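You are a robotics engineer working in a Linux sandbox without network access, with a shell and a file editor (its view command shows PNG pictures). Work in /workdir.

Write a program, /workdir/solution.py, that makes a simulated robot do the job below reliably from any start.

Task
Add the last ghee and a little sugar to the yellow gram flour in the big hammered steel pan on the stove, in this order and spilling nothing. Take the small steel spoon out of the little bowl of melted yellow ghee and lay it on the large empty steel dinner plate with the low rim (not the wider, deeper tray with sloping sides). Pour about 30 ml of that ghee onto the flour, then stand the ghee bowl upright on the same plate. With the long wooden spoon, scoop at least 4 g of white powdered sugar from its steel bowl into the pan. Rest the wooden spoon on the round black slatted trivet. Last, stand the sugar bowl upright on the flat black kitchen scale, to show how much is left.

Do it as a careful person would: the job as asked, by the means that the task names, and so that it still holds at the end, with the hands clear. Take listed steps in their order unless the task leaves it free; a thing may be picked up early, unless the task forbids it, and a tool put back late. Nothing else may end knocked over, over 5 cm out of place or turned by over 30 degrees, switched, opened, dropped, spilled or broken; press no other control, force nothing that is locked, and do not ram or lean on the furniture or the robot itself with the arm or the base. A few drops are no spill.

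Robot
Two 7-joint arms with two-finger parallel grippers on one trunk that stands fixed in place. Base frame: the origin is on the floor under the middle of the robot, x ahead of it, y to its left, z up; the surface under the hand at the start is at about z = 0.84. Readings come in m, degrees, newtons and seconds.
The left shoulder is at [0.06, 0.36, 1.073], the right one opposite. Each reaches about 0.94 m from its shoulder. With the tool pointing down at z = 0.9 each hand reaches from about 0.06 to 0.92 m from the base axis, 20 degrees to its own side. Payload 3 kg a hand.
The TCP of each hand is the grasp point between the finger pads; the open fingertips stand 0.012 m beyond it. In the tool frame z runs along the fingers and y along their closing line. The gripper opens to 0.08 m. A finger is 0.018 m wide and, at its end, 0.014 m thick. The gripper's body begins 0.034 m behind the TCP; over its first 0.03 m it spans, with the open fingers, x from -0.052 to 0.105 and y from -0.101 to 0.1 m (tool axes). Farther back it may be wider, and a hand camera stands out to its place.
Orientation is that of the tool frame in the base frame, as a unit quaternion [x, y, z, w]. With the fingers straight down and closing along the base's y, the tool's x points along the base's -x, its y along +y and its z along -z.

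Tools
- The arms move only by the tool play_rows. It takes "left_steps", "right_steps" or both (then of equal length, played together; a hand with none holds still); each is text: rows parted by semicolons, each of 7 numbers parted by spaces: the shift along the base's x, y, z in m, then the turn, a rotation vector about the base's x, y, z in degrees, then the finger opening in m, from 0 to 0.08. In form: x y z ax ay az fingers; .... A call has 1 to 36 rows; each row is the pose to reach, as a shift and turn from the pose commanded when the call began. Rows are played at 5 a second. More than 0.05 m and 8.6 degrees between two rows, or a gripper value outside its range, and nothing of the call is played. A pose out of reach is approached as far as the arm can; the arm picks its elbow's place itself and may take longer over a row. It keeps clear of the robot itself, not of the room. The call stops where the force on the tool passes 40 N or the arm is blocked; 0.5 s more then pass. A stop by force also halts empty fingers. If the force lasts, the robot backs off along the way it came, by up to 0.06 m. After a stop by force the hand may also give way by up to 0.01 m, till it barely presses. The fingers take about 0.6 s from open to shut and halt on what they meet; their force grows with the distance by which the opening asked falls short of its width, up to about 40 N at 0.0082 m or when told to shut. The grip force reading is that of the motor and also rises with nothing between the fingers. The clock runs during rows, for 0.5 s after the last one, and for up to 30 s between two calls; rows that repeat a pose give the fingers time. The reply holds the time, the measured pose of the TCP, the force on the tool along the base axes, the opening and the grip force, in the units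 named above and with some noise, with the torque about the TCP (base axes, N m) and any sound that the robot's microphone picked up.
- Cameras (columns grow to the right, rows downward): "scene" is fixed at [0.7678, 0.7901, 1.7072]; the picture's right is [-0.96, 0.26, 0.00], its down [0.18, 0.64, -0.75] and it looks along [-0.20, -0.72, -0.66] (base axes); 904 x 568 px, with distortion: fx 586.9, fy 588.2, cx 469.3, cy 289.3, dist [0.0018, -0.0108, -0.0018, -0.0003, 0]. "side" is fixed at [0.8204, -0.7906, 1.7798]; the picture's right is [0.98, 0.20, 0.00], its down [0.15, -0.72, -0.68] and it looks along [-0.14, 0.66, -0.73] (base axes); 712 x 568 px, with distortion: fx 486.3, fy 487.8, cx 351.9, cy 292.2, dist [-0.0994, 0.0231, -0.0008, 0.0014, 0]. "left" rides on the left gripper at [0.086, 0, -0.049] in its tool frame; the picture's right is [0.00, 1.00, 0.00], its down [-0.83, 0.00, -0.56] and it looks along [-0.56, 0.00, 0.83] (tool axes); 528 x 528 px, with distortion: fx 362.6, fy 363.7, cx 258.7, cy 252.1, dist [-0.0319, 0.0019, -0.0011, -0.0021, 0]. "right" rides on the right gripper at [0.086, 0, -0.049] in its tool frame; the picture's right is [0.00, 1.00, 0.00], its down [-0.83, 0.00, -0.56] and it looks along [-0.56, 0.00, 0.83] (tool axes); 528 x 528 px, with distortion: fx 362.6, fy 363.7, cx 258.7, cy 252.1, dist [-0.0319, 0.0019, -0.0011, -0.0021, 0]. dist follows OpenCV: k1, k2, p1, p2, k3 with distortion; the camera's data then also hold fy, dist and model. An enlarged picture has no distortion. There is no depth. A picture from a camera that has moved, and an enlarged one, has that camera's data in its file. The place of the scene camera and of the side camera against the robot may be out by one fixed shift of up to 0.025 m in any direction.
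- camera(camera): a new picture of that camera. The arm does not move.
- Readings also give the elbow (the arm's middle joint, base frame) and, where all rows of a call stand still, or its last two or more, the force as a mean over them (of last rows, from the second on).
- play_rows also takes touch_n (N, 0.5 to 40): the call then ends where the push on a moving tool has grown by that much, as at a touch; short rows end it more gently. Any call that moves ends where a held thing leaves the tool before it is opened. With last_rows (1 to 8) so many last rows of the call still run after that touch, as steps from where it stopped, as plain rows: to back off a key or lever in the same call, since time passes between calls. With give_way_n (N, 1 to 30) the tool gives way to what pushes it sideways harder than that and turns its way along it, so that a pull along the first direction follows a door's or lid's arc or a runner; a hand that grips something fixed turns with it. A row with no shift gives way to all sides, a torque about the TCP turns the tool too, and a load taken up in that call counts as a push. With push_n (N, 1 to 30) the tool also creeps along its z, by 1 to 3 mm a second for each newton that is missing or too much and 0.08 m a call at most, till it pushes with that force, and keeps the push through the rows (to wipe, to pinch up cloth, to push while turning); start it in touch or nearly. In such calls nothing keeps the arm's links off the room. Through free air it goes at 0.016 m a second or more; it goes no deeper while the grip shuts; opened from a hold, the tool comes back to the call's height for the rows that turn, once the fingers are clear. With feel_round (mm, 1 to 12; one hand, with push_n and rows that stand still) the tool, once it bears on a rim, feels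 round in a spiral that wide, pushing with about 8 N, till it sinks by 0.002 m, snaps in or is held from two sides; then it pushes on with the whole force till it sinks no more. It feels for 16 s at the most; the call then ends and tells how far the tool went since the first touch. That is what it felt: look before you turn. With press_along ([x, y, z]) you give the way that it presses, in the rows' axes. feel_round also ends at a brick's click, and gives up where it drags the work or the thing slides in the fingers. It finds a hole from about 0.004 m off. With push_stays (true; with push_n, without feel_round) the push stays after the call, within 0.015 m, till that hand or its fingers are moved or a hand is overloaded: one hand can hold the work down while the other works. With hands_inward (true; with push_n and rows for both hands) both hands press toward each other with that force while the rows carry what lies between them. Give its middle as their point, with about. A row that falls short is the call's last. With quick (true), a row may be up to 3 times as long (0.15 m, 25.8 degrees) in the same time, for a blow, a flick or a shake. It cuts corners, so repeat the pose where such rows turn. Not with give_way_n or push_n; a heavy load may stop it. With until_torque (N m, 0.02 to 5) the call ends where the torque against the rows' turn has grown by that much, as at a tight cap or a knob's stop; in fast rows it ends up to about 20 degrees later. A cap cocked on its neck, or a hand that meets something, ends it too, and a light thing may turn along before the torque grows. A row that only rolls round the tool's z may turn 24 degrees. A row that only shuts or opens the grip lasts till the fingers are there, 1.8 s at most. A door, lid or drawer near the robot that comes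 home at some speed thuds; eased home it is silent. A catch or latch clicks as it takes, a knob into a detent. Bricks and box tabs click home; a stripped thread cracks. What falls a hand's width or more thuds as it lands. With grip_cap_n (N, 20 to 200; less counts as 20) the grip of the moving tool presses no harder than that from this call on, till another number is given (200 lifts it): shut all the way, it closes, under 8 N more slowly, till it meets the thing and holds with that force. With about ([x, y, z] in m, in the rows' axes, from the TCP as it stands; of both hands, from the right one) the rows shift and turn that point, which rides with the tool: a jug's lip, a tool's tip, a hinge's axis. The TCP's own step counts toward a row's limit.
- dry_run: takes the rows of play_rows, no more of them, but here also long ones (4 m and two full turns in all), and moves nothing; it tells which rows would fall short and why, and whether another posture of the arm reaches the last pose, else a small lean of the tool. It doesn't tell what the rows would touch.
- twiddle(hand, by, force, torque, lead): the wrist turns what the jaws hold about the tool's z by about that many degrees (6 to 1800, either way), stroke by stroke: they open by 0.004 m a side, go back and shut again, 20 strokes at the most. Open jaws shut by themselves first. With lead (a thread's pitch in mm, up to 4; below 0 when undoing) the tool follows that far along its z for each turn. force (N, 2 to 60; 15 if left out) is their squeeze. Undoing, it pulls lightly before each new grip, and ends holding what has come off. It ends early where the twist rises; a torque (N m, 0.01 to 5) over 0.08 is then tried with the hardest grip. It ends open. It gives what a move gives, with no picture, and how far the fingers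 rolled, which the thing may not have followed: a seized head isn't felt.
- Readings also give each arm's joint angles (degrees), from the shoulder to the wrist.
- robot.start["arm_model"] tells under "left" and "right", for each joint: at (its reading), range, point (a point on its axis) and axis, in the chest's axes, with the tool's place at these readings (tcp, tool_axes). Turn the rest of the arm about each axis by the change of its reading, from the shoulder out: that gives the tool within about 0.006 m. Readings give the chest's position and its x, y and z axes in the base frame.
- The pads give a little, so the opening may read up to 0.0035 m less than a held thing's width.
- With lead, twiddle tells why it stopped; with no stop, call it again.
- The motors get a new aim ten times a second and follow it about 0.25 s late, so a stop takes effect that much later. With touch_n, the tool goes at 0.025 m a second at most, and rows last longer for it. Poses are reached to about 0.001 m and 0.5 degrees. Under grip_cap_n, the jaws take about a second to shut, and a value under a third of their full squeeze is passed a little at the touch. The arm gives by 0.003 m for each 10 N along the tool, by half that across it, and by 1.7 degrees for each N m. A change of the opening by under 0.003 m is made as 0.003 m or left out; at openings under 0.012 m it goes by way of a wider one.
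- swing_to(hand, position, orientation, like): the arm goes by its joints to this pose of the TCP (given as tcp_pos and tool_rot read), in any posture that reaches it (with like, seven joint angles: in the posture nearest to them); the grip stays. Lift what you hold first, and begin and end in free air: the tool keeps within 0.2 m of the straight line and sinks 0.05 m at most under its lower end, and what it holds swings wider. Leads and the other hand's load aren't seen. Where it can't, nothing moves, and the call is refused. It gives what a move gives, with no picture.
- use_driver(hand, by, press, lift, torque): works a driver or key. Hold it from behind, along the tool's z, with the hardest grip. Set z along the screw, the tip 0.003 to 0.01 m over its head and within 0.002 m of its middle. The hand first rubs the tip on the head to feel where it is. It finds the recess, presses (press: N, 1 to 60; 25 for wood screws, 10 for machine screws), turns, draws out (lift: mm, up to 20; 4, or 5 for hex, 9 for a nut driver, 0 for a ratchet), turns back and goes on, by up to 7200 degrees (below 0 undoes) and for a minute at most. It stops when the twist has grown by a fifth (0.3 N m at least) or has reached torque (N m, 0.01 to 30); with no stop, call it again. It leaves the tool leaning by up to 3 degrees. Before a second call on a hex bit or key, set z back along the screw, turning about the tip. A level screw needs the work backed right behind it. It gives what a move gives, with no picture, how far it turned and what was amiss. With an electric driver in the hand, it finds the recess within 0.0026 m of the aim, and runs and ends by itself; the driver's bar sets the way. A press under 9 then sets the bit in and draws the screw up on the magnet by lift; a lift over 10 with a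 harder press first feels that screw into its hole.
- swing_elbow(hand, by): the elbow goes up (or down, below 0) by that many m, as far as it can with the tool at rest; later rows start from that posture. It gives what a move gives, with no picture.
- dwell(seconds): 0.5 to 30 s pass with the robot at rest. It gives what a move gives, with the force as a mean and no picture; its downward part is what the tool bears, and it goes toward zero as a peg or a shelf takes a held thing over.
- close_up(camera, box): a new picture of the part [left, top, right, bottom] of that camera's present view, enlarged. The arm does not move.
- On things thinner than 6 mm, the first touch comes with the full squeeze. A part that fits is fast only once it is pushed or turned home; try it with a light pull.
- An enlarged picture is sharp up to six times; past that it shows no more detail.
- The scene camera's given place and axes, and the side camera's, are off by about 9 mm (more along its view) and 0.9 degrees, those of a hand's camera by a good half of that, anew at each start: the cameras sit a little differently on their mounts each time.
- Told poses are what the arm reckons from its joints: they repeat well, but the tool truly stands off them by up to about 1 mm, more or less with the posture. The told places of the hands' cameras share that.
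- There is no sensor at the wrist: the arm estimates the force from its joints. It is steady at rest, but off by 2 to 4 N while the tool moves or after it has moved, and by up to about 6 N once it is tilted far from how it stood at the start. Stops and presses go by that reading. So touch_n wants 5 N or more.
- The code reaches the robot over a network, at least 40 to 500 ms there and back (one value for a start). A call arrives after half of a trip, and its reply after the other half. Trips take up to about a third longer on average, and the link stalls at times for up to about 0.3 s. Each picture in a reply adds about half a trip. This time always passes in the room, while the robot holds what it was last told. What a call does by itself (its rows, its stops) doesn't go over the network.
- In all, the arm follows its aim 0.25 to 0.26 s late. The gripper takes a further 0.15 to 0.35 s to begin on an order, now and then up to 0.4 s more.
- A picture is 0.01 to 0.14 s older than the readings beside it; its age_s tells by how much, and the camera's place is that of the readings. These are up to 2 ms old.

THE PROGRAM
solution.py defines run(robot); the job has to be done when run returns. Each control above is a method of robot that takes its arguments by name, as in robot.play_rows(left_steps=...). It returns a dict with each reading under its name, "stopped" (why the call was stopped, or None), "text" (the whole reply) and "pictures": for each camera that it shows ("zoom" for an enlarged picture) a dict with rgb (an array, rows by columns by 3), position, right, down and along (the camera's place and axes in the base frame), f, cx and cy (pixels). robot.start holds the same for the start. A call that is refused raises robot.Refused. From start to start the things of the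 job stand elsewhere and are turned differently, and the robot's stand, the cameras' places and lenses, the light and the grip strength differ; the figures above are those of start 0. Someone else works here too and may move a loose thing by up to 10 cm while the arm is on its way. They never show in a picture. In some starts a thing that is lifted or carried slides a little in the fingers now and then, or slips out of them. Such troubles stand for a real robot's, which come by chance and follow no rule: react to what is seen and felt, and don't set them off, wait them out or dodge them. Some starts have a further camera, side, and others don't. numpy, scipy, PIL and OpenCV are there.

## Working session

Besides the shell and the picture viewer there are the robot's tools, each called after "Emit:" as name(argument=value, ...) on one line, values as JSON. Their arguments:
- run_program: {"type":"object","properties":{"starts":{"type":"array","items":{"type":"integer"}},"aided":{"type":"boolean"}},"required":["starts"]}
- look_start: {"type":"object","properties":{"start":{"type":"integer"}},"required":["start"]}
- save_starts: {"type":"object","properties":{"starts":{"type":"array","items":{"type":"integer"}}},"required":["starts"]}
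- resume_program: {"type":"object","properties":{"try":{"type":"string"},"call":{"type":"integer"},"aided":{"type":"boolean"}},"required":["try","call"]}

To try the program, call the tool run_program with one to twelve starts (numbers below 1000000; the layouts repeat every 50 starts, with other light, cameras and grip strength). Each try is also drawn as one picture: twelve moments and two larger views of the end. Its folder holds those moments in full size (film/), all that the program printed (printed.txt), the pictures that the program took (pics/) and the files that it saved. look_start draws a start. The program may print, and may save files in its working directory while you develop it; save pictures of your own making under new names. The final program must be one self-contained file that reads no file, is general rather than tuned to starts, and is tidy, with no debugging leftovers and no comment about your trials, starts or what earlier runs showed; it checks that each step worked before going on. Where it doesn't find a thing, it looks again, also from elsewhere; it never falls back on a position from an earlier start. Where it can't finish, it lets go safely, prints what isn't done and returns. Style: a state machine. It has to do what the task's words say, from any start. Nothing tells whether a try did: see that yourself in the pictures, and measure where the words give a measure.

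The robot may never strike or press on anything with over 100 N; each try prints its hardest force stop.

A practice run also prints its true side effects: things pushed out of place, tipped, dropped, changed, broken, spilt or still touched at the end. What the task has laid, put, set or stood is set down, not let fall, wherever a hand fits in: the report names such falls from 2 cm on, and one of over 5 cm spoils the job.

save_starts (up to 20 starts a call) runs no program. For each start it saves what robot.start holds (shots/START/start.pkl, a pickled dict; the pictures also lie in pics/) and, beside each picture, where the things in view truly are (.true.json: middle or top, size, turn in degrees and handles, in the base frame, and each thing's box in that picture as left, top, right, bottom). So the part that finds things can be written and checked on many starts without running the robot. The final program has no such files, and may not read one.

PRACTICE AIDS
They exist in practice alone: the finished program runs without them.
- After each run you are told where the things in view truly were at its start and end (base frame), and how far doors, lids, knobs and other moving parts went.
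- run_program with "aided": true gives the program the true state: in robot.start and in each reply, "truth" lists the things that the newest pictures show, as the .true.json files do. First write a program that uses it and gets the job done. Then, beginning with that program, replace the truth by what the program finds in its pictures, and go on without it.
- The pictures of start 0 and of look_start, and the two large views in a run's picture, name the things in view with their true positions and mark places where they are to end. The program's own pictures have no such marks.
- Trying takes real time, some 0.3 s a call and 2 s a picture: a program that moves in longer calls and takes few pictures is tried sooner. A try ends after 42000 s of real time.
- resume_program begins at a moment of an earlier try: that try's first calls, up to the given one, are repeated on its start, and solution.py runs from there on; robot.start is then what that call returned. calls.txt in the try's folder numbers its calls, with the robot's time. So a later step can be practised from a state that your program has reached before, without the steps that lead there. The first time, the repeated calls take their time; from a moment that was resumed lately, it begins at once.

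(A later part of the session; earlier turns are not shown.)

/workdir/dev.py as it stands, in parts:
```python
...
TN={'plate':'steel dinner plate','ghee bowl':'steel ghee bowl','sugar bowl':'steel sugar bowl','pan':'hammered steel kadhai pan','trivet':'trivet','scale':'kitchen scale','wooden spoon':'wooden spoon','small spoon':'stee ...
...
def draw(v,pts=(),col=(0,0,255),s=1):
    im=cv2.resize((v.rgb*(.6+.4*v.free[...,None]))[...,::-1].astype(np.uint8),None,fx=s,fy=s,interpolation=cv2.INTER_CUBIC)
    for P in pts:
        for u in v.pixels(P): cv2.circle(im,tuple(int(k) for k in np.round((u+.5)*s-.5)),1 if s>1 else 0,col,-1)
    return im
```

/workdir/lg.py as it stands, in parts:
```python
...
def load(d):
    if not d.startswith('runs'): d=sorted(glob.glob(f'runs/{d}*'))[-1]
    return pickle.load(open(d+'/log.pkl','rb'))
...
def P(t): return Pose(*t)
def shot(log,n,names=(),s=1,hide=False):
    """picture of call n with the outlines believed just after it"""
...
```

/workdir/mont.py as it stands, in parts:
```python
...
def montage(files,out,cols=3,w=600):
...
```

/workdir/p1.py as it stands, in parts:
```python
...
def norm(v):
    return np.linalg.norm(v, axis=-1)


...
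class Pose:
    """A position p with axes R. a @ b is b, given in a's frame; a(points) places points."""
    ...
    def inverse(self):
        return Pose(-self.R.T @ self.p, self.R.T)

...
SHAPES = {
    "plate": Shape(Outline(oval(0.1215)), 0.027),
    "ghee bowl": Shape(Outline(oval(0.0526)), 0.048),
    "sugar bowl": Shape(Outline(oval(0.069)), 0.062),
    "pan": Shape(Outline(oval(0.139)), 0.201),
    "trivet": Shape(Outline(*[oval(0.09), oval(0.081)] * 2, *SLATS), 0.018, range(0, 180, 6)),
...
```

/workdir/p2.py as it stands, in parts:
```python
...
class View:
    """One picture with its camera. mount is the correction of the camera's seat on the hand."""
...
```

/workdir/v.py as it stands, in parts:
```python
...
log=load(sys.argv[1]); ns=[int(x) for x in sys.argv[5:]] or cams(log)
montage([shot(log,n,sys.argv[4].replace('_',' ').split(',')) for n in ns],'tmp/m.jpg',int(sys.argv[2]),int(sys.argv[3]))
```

```bash
cd /workdir
cat > slip.py <<'E'
from lg import *
CEN={'small spoon':(0,0,-.0045),'wooden spoon':(0,0,-.0035),'ghee bowl':(0,0,-.024),'sugar bowl':(0,0,-.031)}
def track(d,every=False):
    log=load(d); prev={}
    for e in log:
        if 'truth' not in e: continue
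        for h,a in e['arms'].items():
            if not a['load']: prev.pop(h,None); continue
            t=[t for t in e['truth'] if t['name']==TN[a['load']]]
            if not t: continue
            t=t[0]; r=e['reply']; T=Pose(r[h+'_tcp_pos'],Rotation.from_quat(r[h+'_tool_rot']).as_matrix())
            c=T.inverse()(t['centre'])*1000; B=T@P(a['hold']); err=(B(CEN[a['load']])-t['centre'])*1000
            if every or h not in prev or prev[h][0]!=a['load'] or norm(c-prev[h][1])>2.5 or norm(err-prev[h][2])>3:
                print(f" {e['n']} t={r['clock']:.0f} {'/'.join(e['stack'][:1]+e['stack'][-1:])} {a['load'][:6]} z={T.p[2]:.3f} intool={c.round().astype(int)} tilt {t['tilt']} bel {B.tilt:.0f} err={err.round().astype(int)} gap={r[h+'_finger_gap']} {r['stopped'][:70] if r['stopped'] and 'asked' not in r['stopped'] else ''}")
                prev[h]=(a['load'],c,err)
if __name__=='__main__':
    for d in sorted(glob.glob(f'runs/{sys.argv[1]}*')): print(d); track(d)
E
python3 slip.py 014; python3 lg.py 014_start12 110 150 | cut -c1-330 | grep -v "D " | grep -B3 -A3 STOP
```

```text
runs/014_start1
 30 t=75 lay_small_spoon/grasp small  z=0.937 intool=[-53   0   8] tilt 29 bel 28 err=[-1 -1  1] gap=0.0125 
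 37 t=84 lay_small_spoon/travel small  z=1.155 intool=[-52   0  11] tilt 4 bel 1 err=[0 0 4] gap=0.0125 
 44 t=97 lay_small_spoon/set_down small  z=0.856 intool=[-52   1   8] tilt 3 bel 1 err=[0 0 1] gap=0.0125 
 65 t=137 pour_ghee/grasp ghee b z=0.906 intool=[-2 44 22] tilt 2 bel 0 err=[ 2 -1 -1] gap=0.003 
 121 t=237 scoop_sugar/grasp wooden z=0.906 intool=[-128   -1   50] tilt 6 bel 6 err=[-1 -1  0] gap=0.0224 
 128 t=246 scoop_sugar/travel wooden z=1.096 intool=[-125    0   58] tilt 5 bel 2 err=[0 0 8] gap=0.0224 
 130 t=251 scoop_sugar/travel wooden z=1.193 intool=[-120    0   68] tilt 6 bel 1 err=[ 0  1 19] gap=0.0224 
 142 t=267 scoop_sugar/travel wooden z=1.171 intool=[-115   -1   75] tilt 30 bel 19 err=[ 4 12 25] gap=0.0224 
 144 t=273 scoop_sugar/travel wooden z=1.150 intool=[-114   -1   76] tilt 51 bel 40 err=[14 15 20] gap=0.0224 
 147 t=277 scoop_sugar/scoop_sugar wooden z=1.080 intool=[-112   -1   79] tilt 42 bel 40 err=[0 3 6] gap=0.0224 
 149 t=284 scoop_sugar/scoop_sugar wooden z=0.925 intool=[-114   -1   77] tilt 1 bel 0 err=[-3  0  3] gap=0.0224 
 157 t=294 tip_sugar/travel wooden z=1.060 intool=[-109    0   82] tilt 4 bel 1 err=[0 1 9] gap=0.0224 
 162 t=303 tip_sugar/tip_sugar wooden z=1.089 intool=[-109    0   83] tilt 2 bel 0 err=[-3 -1  2] gap=0.0224 
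 176 t=328 rest_wooden_spoon/travel wooden z=1.120 intool=[-109    0   82] tilt 2 bel 1 err=[-1  0 -1] gap=0.0224 
 178 t=333 rest_wooden_spoon/travel wooden z=1.120 intool=[-104    0   89] tilt 3 bel 1 err=[ 0 -1  8] gap=0.0224 
 189 t=348 rest_wooden_spoon/set_down wooden z=0.859 intool=[-115    1   73] tilt 6 bel 1 err=[  0   0 -11] gap=0.0224 
 210 t=388 weigh_sugar_bowl/grasp sugar  z=0.922 intool=[  2 -65  24] tilt 1 bel 0 err=[ 2  0 -1] gap=0.0046 
 221 t=403 weigh_sugar_bowl/travel sugar  z=1.000 intool=[  2 -65  25] tilt 3 bel 0 err=[ 1 -3 -1] gap=0.0046 
runs/014_start10
 30 t=87 lay_small_spoon/grasp small  z=0.938 intool=[-54   0   8] tilt 29 bel 29 err=[-1 -1  1] gap=0.0125 
 65 t=166 pour_ghee/grasp ghee b z=0.906 intool=[-2 44 22] tilt 1 bel 0 err=[ 2 -1  0] gap=0.0031 
 119 t=285 scoop_sugar/grasp wooden z=0.906 intool=[-129   -2   26] tilt 6 bel 6 err=[-2  1  0] gap=0.0226 
 124 t=291 scoop_sugar/travel wooden z=1.000 intool=[-128   -1   34] tilt 9 bel 6 err=[-1  2  7] gap=0.0222 
 142 t=327 scoop_sugar/travel wooden z=1.147 intool=[-127    0   34] tilt 43 bel 40 err=[5 5 5] gap=0.0222 
 145 t=331 scoop_sugar/scoop_sugar wooden z=1.077 intool=[-128   -1   33] tilt 39 bel 40 err=[-1  2 -1] gap=0.0222 
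 152 t=347 tip_sugar/travel wooden z=0.924 intool=[-128   -1   34] tilt 2 bel 5 err=[0 5 3] gap=0.0226 
 157 t=359 tip_sugar/travel wooden z=1.145 intool=[-123    0   49] tilt 11 bel 0 err=[ 4  5 19] gap=0.0226 
 160 t=364 tip_sugar/tip_sugar wooden z=1.092 intool=[-123   -1   49] tilt 4 bel 0 err=[-2  4 -1] gap=0.0226 
 162 t=370 tip_sugar/tip_sugar wooden z=1.089 intool=[-119   -1   57] tilt 86 bel 90 err=[-3  7 -4] gap=0.0222 
 166 t=378 tip_sugar/tip_sugar wooden z=1.093 intool=[-116    0   65] tilt 8 bel 0 err=[ 0  3 17] gap=0.0226 
 169 t=384 rest_wooden_spoon/travel wooden z=1.092 intool=[-116    0   65] tilt 8 bel 7 err=[-3  1  0] gap=0.0226 
 185 t=416 rest_wooden_spoon/set_down wooden z=0.857 intool=[-122    0   50] tilt 9 bel 1 err=[ -3   2 -17] gap=0.0222 
 206 t=463 weigh_sugar_bowl/grasp sugar  z=0.921 intool=[ -4 -65  25] tilt 1 bel 0 err=[-4 -1 -1] gap=0.0043 
 214 t=475 weigh_sugar_bowl/travel sugar  z=1.070 intool=[ -5 -64  24] tilt 1 bel 0 err=[-3  4 -2] gap=0.0043 
 216 t=481 weigh_sugar_bowl/travel sugar  z=1.139 intool=[ -5 -65  24] tilt 1 bel 0 err=[ 3  4 -2] gap=0.0043 
 219 t=487 weigh_sugar_bowl/travel sugar  z=1.000 intool=[ -6 -64  26] tilt 1 bel 0 err=[-1  6  0] gap=0.0031 
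runs/014_start11
 30 t=78 lay_small_spoon/grasp small  z=0.937 intool=[-52   0   8] tilt 29 bel 28 err=[0 1 1] gap=0.0124 
 65 t=143 pour_ghee/grasp ghee b z=0.906 intool=[-1 44 23] tilt 1 bel 0 err=[ 2 -1  0] gap=0.0034 
 121 t=247 scoop_sugar/grasp wooden z=0.907 intool=[-126   -1   50] tilt 6 bel 6 err=[-1  1  0] gap=0.0224 
 149 t=293 scoop_sugar/scoop_sugar wooden z=0.922 intool=[-126   -1   51] tilt 2 bel 0 err=[-1  2  3] gap=0.0224 
 154 t=299 tip_sugar/travel wooden z=0.921 intool=[-127   -1   51] tilt 2 bel 4 err=[3 8 5] gap=0.0224 
 159 t=310 tip_sugar/travel wooden z=1.144 intool=[-126    0   51] tilt 4 bel 0 err=[6 7 4] gap=0.0224 
 162 t=314 tip_sugar/tip_sugar wooden z=1.091 intool=[-126   -1   51] tilt 4 bel 0 err=[0 5 2] gap=0.0224 
 164 t=320 tip_sugar/tip_sugar wooden z=1.089 intool=[-127    0   51] tilt 86 bel 90 err=[ 1  3 -4] gap=0.0224 
 168 t=326 tip_sugar/tip_sugar wooden z=1.091 intool=[-126    0   51] tilt 4 bel 0 err=[0 5 2] gap=0.0224 
 181 t=348 rest_wooden_spoon/travel wooden z=0.926 intool=[-126   -1   52] tilt 5 bel 1 err=[-2  5  5] gap=0.0224 
 185 t=358 rest_wooden_spoon/set_down wooden z=0.860 intool=[-130    0   40] tilt 5 bel 1 err=[-2  5 -8] gap=0.0224 
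 206 t=396 weigh_sugar_bowl/grasp sugar  z=0.921 intool=[  3 -66  25] tilt 1 bel 0 err=[ 3 -1 -1] gap=0.0044 
 214 t=405 weigh_sugar_bowl/travel sugar  z=1.070 intool=[  2 -65  24] tilt 1 bel 0 err=[ 0 -3 -1] gap=0.0044 
 216 t=410 weigh_sugar_bowl/travel sugar  z=1.139 intool=[  1 -64  24] tilt 1 bel 0 err=[-2  0 -2] gap=0.0044 
runs/014_start12
 30 t=81 lay_small_spoon/grasp small  z=0.938 intool=[-53  -1   9] tilt 29 bel 28 err=[-1  0  1] gap=0.0125 
 67 t=149 pour_ghee/grasp ghee b z=0.910 intool=[-1 45 25] tilt 2 bel 1 err=[1 0 2] gap=0.003 
 125 t=258 scoop_sugar/grasp wooden z=0.908 intool=[-116   -1   79] tilt 6 bel 6 err=[-1  4 31] gap=0.0 stopped in row 4 (right hand): the held thing left the tool; the comma
 140 t=292 scoop_sugar/grasp wooden z=0.908 intool=[-123    0   49] tilt 5 bel 6 err=[0 1 0] gap=0.0221 
 173 t=348 tip_sugar/travel wooden z=0.925 intool=[-122   -1   49] tilt 2 bel 4 err=[1 5 5] gap=0.0224 
 181 t=363 tip_sugar/tip_sugar wooden z=1.093 intool=[-123   -1   50] tilt 4 bel 0 err=[-3  1  1] gap=0.0224 
 183 t=369 tip_sugar/tip_sugar wooden z=1.089 intool=[-122   -1   49] tilt 86 bel 90 err=[-1  0 -2] gap=0.0221 
 187 t=376 tip_sugar/tip_sugar wooden z=1.092 intool=[-123    0   50] tilt 4 bel 0 err=[-2  0  1] gap=0.0221 
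 190 t=381 rest_wooden_spoon/travel wooden z=1.093 intool=[-123   -1   50] tilt 4 bel 2 err=[-1  2  4] gap=0.0221 
 202 t=406 rest_wooden_spoon/set_down wooden z=0.860 intool=[-127    0   35] tilt 6 bel 1 err=[ -2   2 -12] gap=0.0221 
 223 t=447 weigh_sugar_bowl/grasp sugar  z=0.921 intool=[  2 -64  24] tilt 1 bel 0 err=[ 1 -2 -2] gap=0.003 
 229 t=451 weigh_sugar_bowl/travel sugar  z=1.000 intool=[  1 -64  24] tilt 2 bel 4 err=[ -1  -3 -11] gap=0.003 
 231 t=459 weigh_sugar_bowl/travel sugar  z=1.138 intool=[  2 -65  23] tilt 4 bel 0 err=[ -3   0 -11] gap=0.003 
runs/014_start6
 30 t=78 lay_small_spoon/grasp small  z=0.938 intool=[-53   1   9] tilt 29 bel 28 err=[ 1 -1  2] gap=0.0126 
 39 t=93 lay_small_spoon/travel small  z=1.155 intool=[-52   1  12] tilt 4 bel 1 err=[1 1 4] gap=0.0126 
 46 t=106 lay_small_spoon/set_down small  z=0.856 intool=[-52   1   9] tilt 4 bel 1 err=[1 0 2] gap=0.0126 
 67 t=157 pour_ghee/grasp ghee b z=0.905 intool=[-2 44 21] tilt 2 bel 0 err=[ 2 -1 -1] gap=0.0031 
 123 t=264 scoop_sugar/grasp wooden z=0.908 intool=[-129    1   28] tilt 6 bel 6 err=[1 1 1] gap=0.0224 
 130 t=276 scoop_sugar/travel wooden z=1.193 intool=[-127    0   36] tilt 2 bel 2 err=[ 0  1 10] gap=0.0224 
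 142 t=293 scoop_sugar/travel wooden z=1.171 intool=[-127    0   36] tilt 22 bel 19 err=[2 4 9] gap=0.0224 
 144 t=298 scoop_sugar/travel wooden z=1.148 intool=[-127    0   36] tilt 43 bel 40 err=[6 6 7] gap=0.0224 
 147 t=302 scoop_sugar/scoop_sugar wooden z=1.076 intool=[-127    0   36] tilt 40 bel 40 err=[0 2 4] gap=0.0224 
 164 t=336 tip_sugar/tip_sugar wooden z=1.090 intool=[-127    0   38] tilt 87 bel 90 err=[-2  3 -2] gap=0.0224 
 168 t=343 tip_sugar/tip_sugar wooden z=1.091 intool=[-127    0   39] tilt 3 bel 0 err=[-1  1  4] gap=0.0224 
 171 t=348 rest_wooden_spoon/travel wooden z=1.090 intool=[-127    0   38] tilt 3 bel 3 err=[1 4 5] gap=0.0224 
 185 t=377 rest_wooden_spoon/set_down wooden z=0.856 intool=[-130    1   16] tilt 8 bel 1 err=[ -1   5 -17] gap=0.0224 
 206 t=422 weigh_sugar_bowl/grasp sugar  z=0.921 intool=[  5 -65  24] tilt 1 bel 1 err=[-5  1 -1] gap=0.0039 
 212 t=426 weigh_sugar_bowl/travel sugar  z=1.001 intool=[  5 -64  25] tilt 1 bel 3 err=[-6 -1 -5] gap=0.0036 
 214 t=434 weigh_sugar_bowl/travel sugar  z=1.141 intool=[  5 -64  24] tilt 3 bel 0 err=[-5 -4 -7] gap=0.0036 
 217 t=439 weigh_sugar_bowl/travel sugar  z=1.000 intool=[  4 -65  25] tilt 3 bel 0 err=[ 0 -6 -6] gap=0.0036 
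runs/014_start9
 30 t=77 lay_small_spoon/grasp small  z=0.935 intool=[-49   0   9] tilt 29 bel 28 err=[0 0 1] gap=0.0122 
 65 t=146 pour_ghee/grasp ghee b z=0.907 intool=[-2 45 22] tilt 1 bel 0 err=[ 3 -1 -1] gap=0.0034 
 119 t=247 scoop_sugar/grasp wooden z=0.906 intool=[-131   -2   27] tilt 5 bel 6 err=[-2  0  0] gap=0.0223 
 152 t=298 tip_sugar/travel wooden z=0.924 intool=[-130   -1   27] tilt 2 bel 3 err=[0 4 4] gap=0.0223 
 160 t=312 tip_sugar/tip_sugar wooden z=1.090 intool=[-130    0   27] tilt 4 bel 0 err=[-3  0  0] gap=0.0223 
 169 t=330 rest_wooden_spoon/travel wooden z=1.091 intool=[-130    0   27] tilt 4 bel 2 err=[-2  1  2] gap=0.0223 
 181 t=354 rest_wooden_spoon/set_down wooden z=0.856 intool=[-133    1    9] tilt 7 bel 1 err=[ -3   0 -16] gap=0.0223 
 202 t=392 weigh_sugar_bowl/grasp sugar  z=0.921 intool=[  1 -65  25] tilt 1 bel 0 err=[ 1 -1 -1] gap=0.0048 
 215 t=410 weigh_sugar_bowl/travel sugar  z=1.000 intool=[  1 -66  24] tilt 4 bel 0 err=[ 1 -3 -3] gap=0.0048 
122 play_rows scoop_sugar/take/grasp [('right_steps', 17), ('touch_n', 6)] t=254.8 p=[0.3518, -0.0449, 0.878] F=[0.6, 0.2, 0.7] gap=0.038 j=[45, 0, 4, 155, 34, 17, -74]
123 play_rows scoop_sugar/take/grasp [('right_steps', 3)] t=256.6 p=[0.3518, -0.045, 0.8779] F=[0.6, 0.3, 0.9] gap=0.0224 j=[45, 0, 4, 155, 34, 17, -74]
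124 camera scoop_sugar/take/grasp [('camera', 'right')]
125 play_rows scoop_sugar/take/grasp [('right_steps', 4)] t=258.5 p=[0.3512, -0.0456, 0.9082] F=[0.3, 0.4, -0.4] gap=0.0 j=[44, -5, 4, 156, 28, 22, -69] STOP stopped in row 4 (right hand): the held thing left the tool; the commanded pose is now the
127 play_rows back_off [('right_steps', 3)] t=260.8 p=[0.3512, -0.0455, 0.9081] F=[0.1, 0.5, -0.3] gap=0.03 j=[44, -5, 4, 156, 28, 22, -69]
128 play_rows back_off [('right_steps', 6)] t=262.7 p=[0.3511, -0.0462, 0.9881] F=[-0.9, 0.4, 0.1] gap=0.03 j=[41, -18, 5, 154, 20, 36, -61]
129 play_rows locate/look_at/travel [('right_steps', 1)] t=264.2 p=[0.3508, -0.0461, 0.9998] F=[-0.5, 0.5, 0.0] gap=0.0799 j=[40, -19, 5, 153, 19, 38, -60]
```

```bash
cd /workdir && cat > t17.py <<'E'
from lg import *
ims=[]
for s in (1,10,6,12):
    log=load(f'014_start{s}')
    ns=[e['n'] for e in log if e.get('call')=='camera' and e['kw']['camera']=='right' and e['arms']['right']['load']=='wooden spoon']
    for n in (ns[-3],ns[-1]):
        im=shot(log,n,['load'],s=2)[500:,250:800].copy(); cv2.putText(im,f"s{s} {n}",(4,40),0,1,(0,255,0),2); ims.append(im)
    ns=[e['n'] for e in log if e.get('call')=='camera' and e['kw']['camera']=='right' and e['arms']['right']['load']=='small spoon']
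    for n in (ns[-3],ns[-1]):
        im=shot(log,n,['load'],s=2)[500:,250:800].copy(); cv2.putText(im,f"s{s} {n}",(4,40),0,1,(0,255,0),2); ims.append(im)
montage(ims,'tmp/m.jpg',4,420)
E
python3 t17.py
```

```text
(no output)
```

View /workdir/tmp/m.jpg

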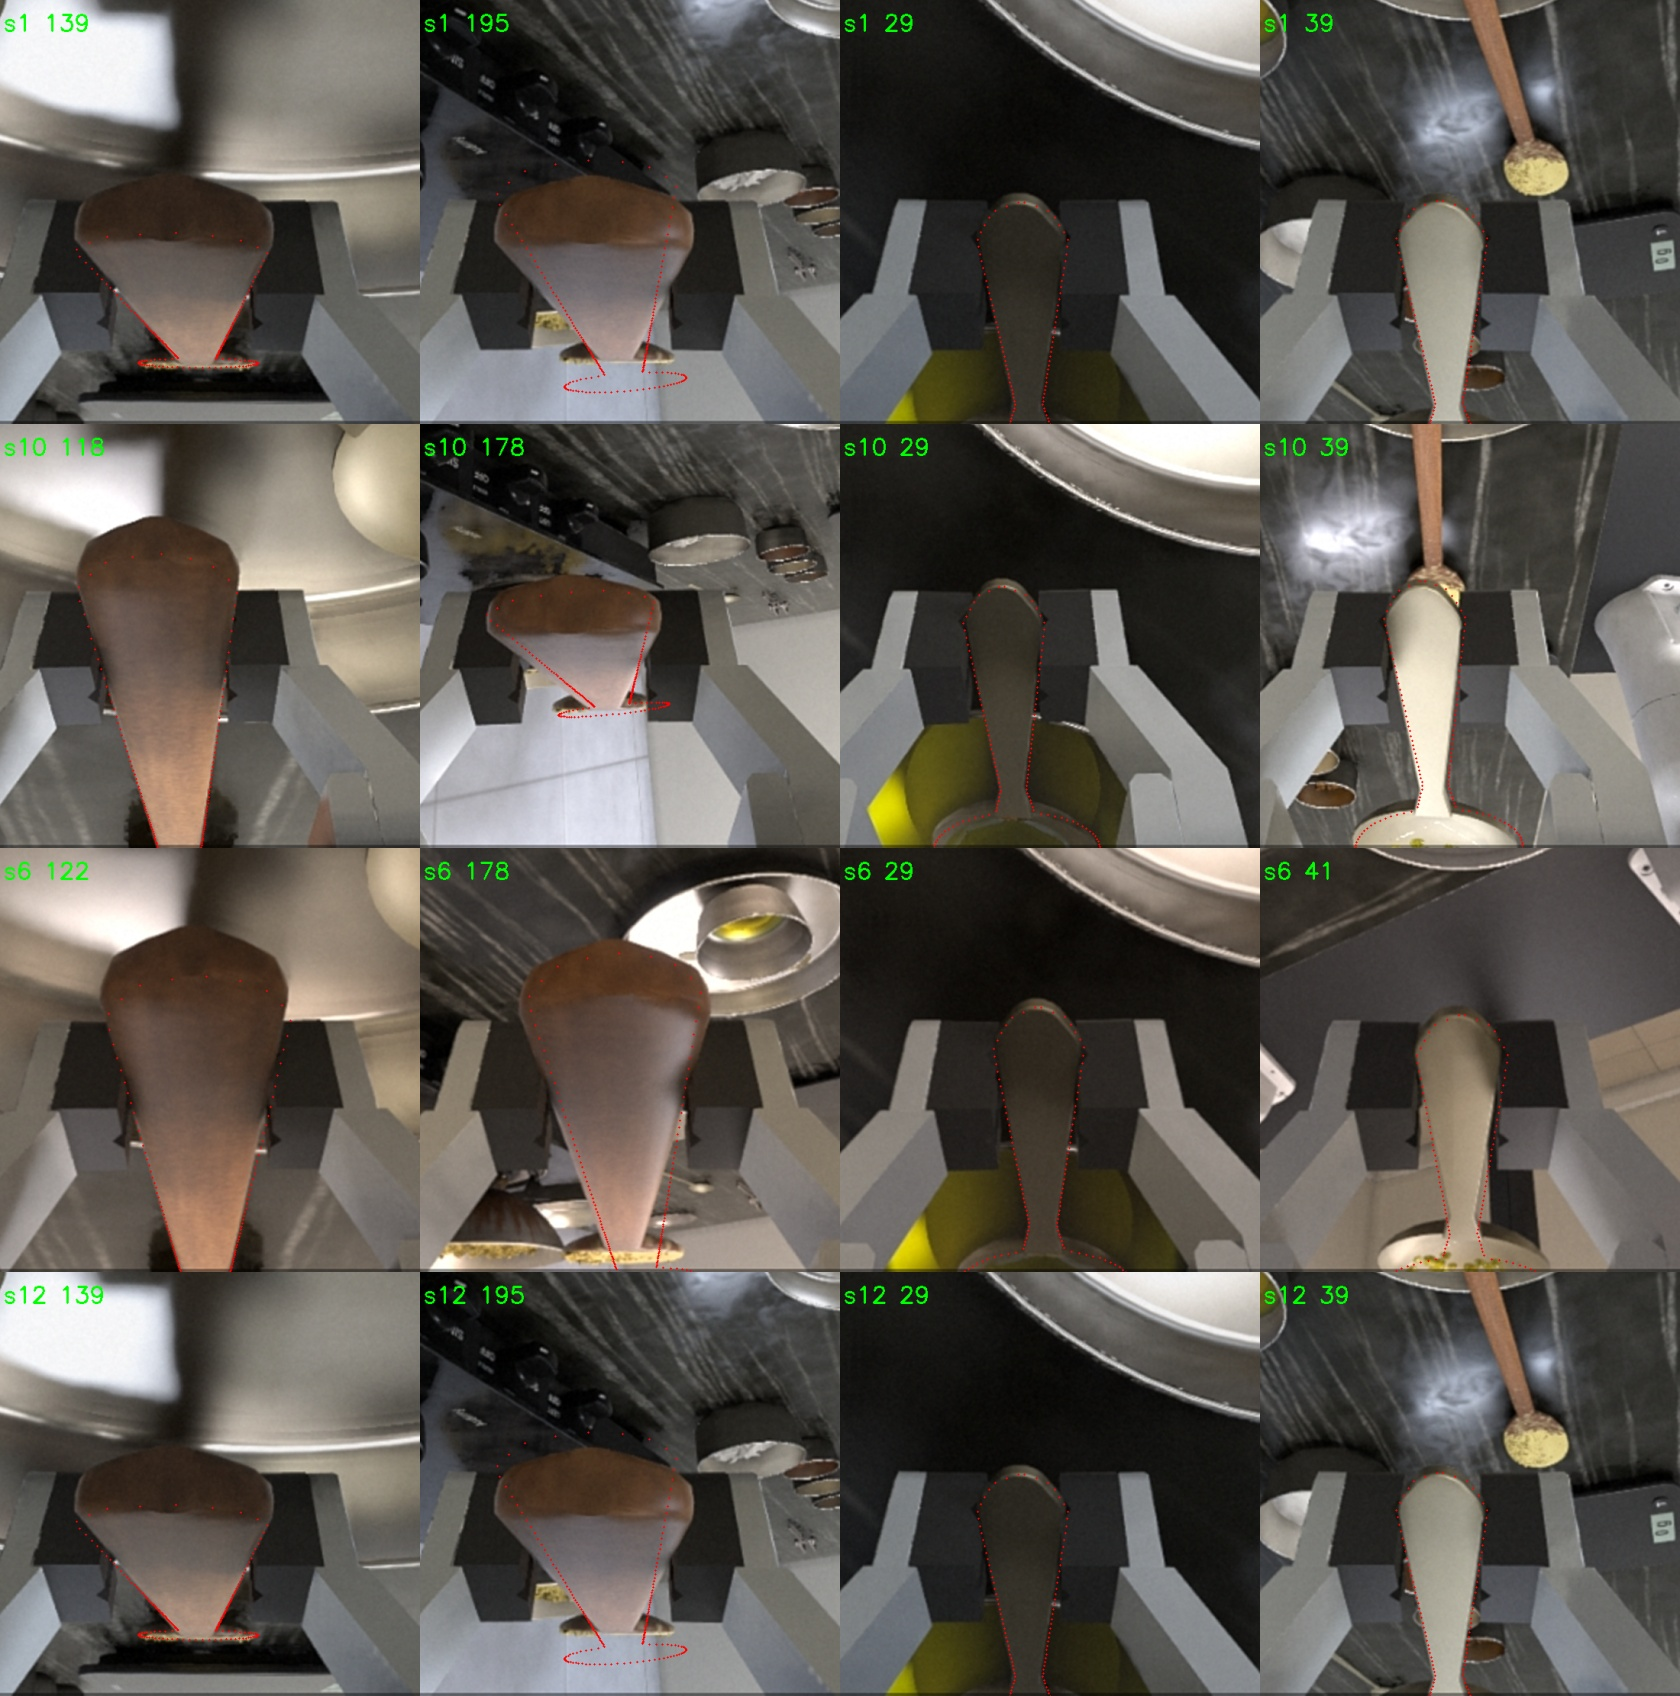

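```bash
cd /workdir && sed -i "s|d=sorted(glob.glob(f'runs/{d}\*'))\[-1\]|d=f'runs/{d}' if '_' in d else sorted(glob.glob(f'runs/{d}*'))[-1]|" lg.py
cat > t18.py <<'E'
from lg import *
def arc(r,d,mid,half): 
    a=np.radians(np.linspace(mid-half,mid+half,30)); return np.column_stack([r*np.cos(a),r*np.sin(a),-d+0*a])
ims=[]
for name,foot in (('ghee bowl',arc(.0435,.037,35,50)),('sugar bowl',arc(.066,.055,-40,40))):
  for s in (1,6,9,10,11,12):
    log=load(f'014_start{s}')
    e=[e for e in log if e.get('call')=='camera' and e['kw']['camera']=='left' and e['arms']['left']['load']==name][0]
    a=e['arms']['left']; v=View(e['reply']['pictures']['left'],a['mount']); B=P(a['aim'])@P(a['hold'])
    v.rgb=255*(v.rgb/255)**.6
    ims.append(draw(v,[B(SHAPES[name].outline.points),B(foot)],s=2)[200:])
montage(ims,'tmp/m.jpg',3,600)
E
python3 t18.py
```

```text
(no output)
```

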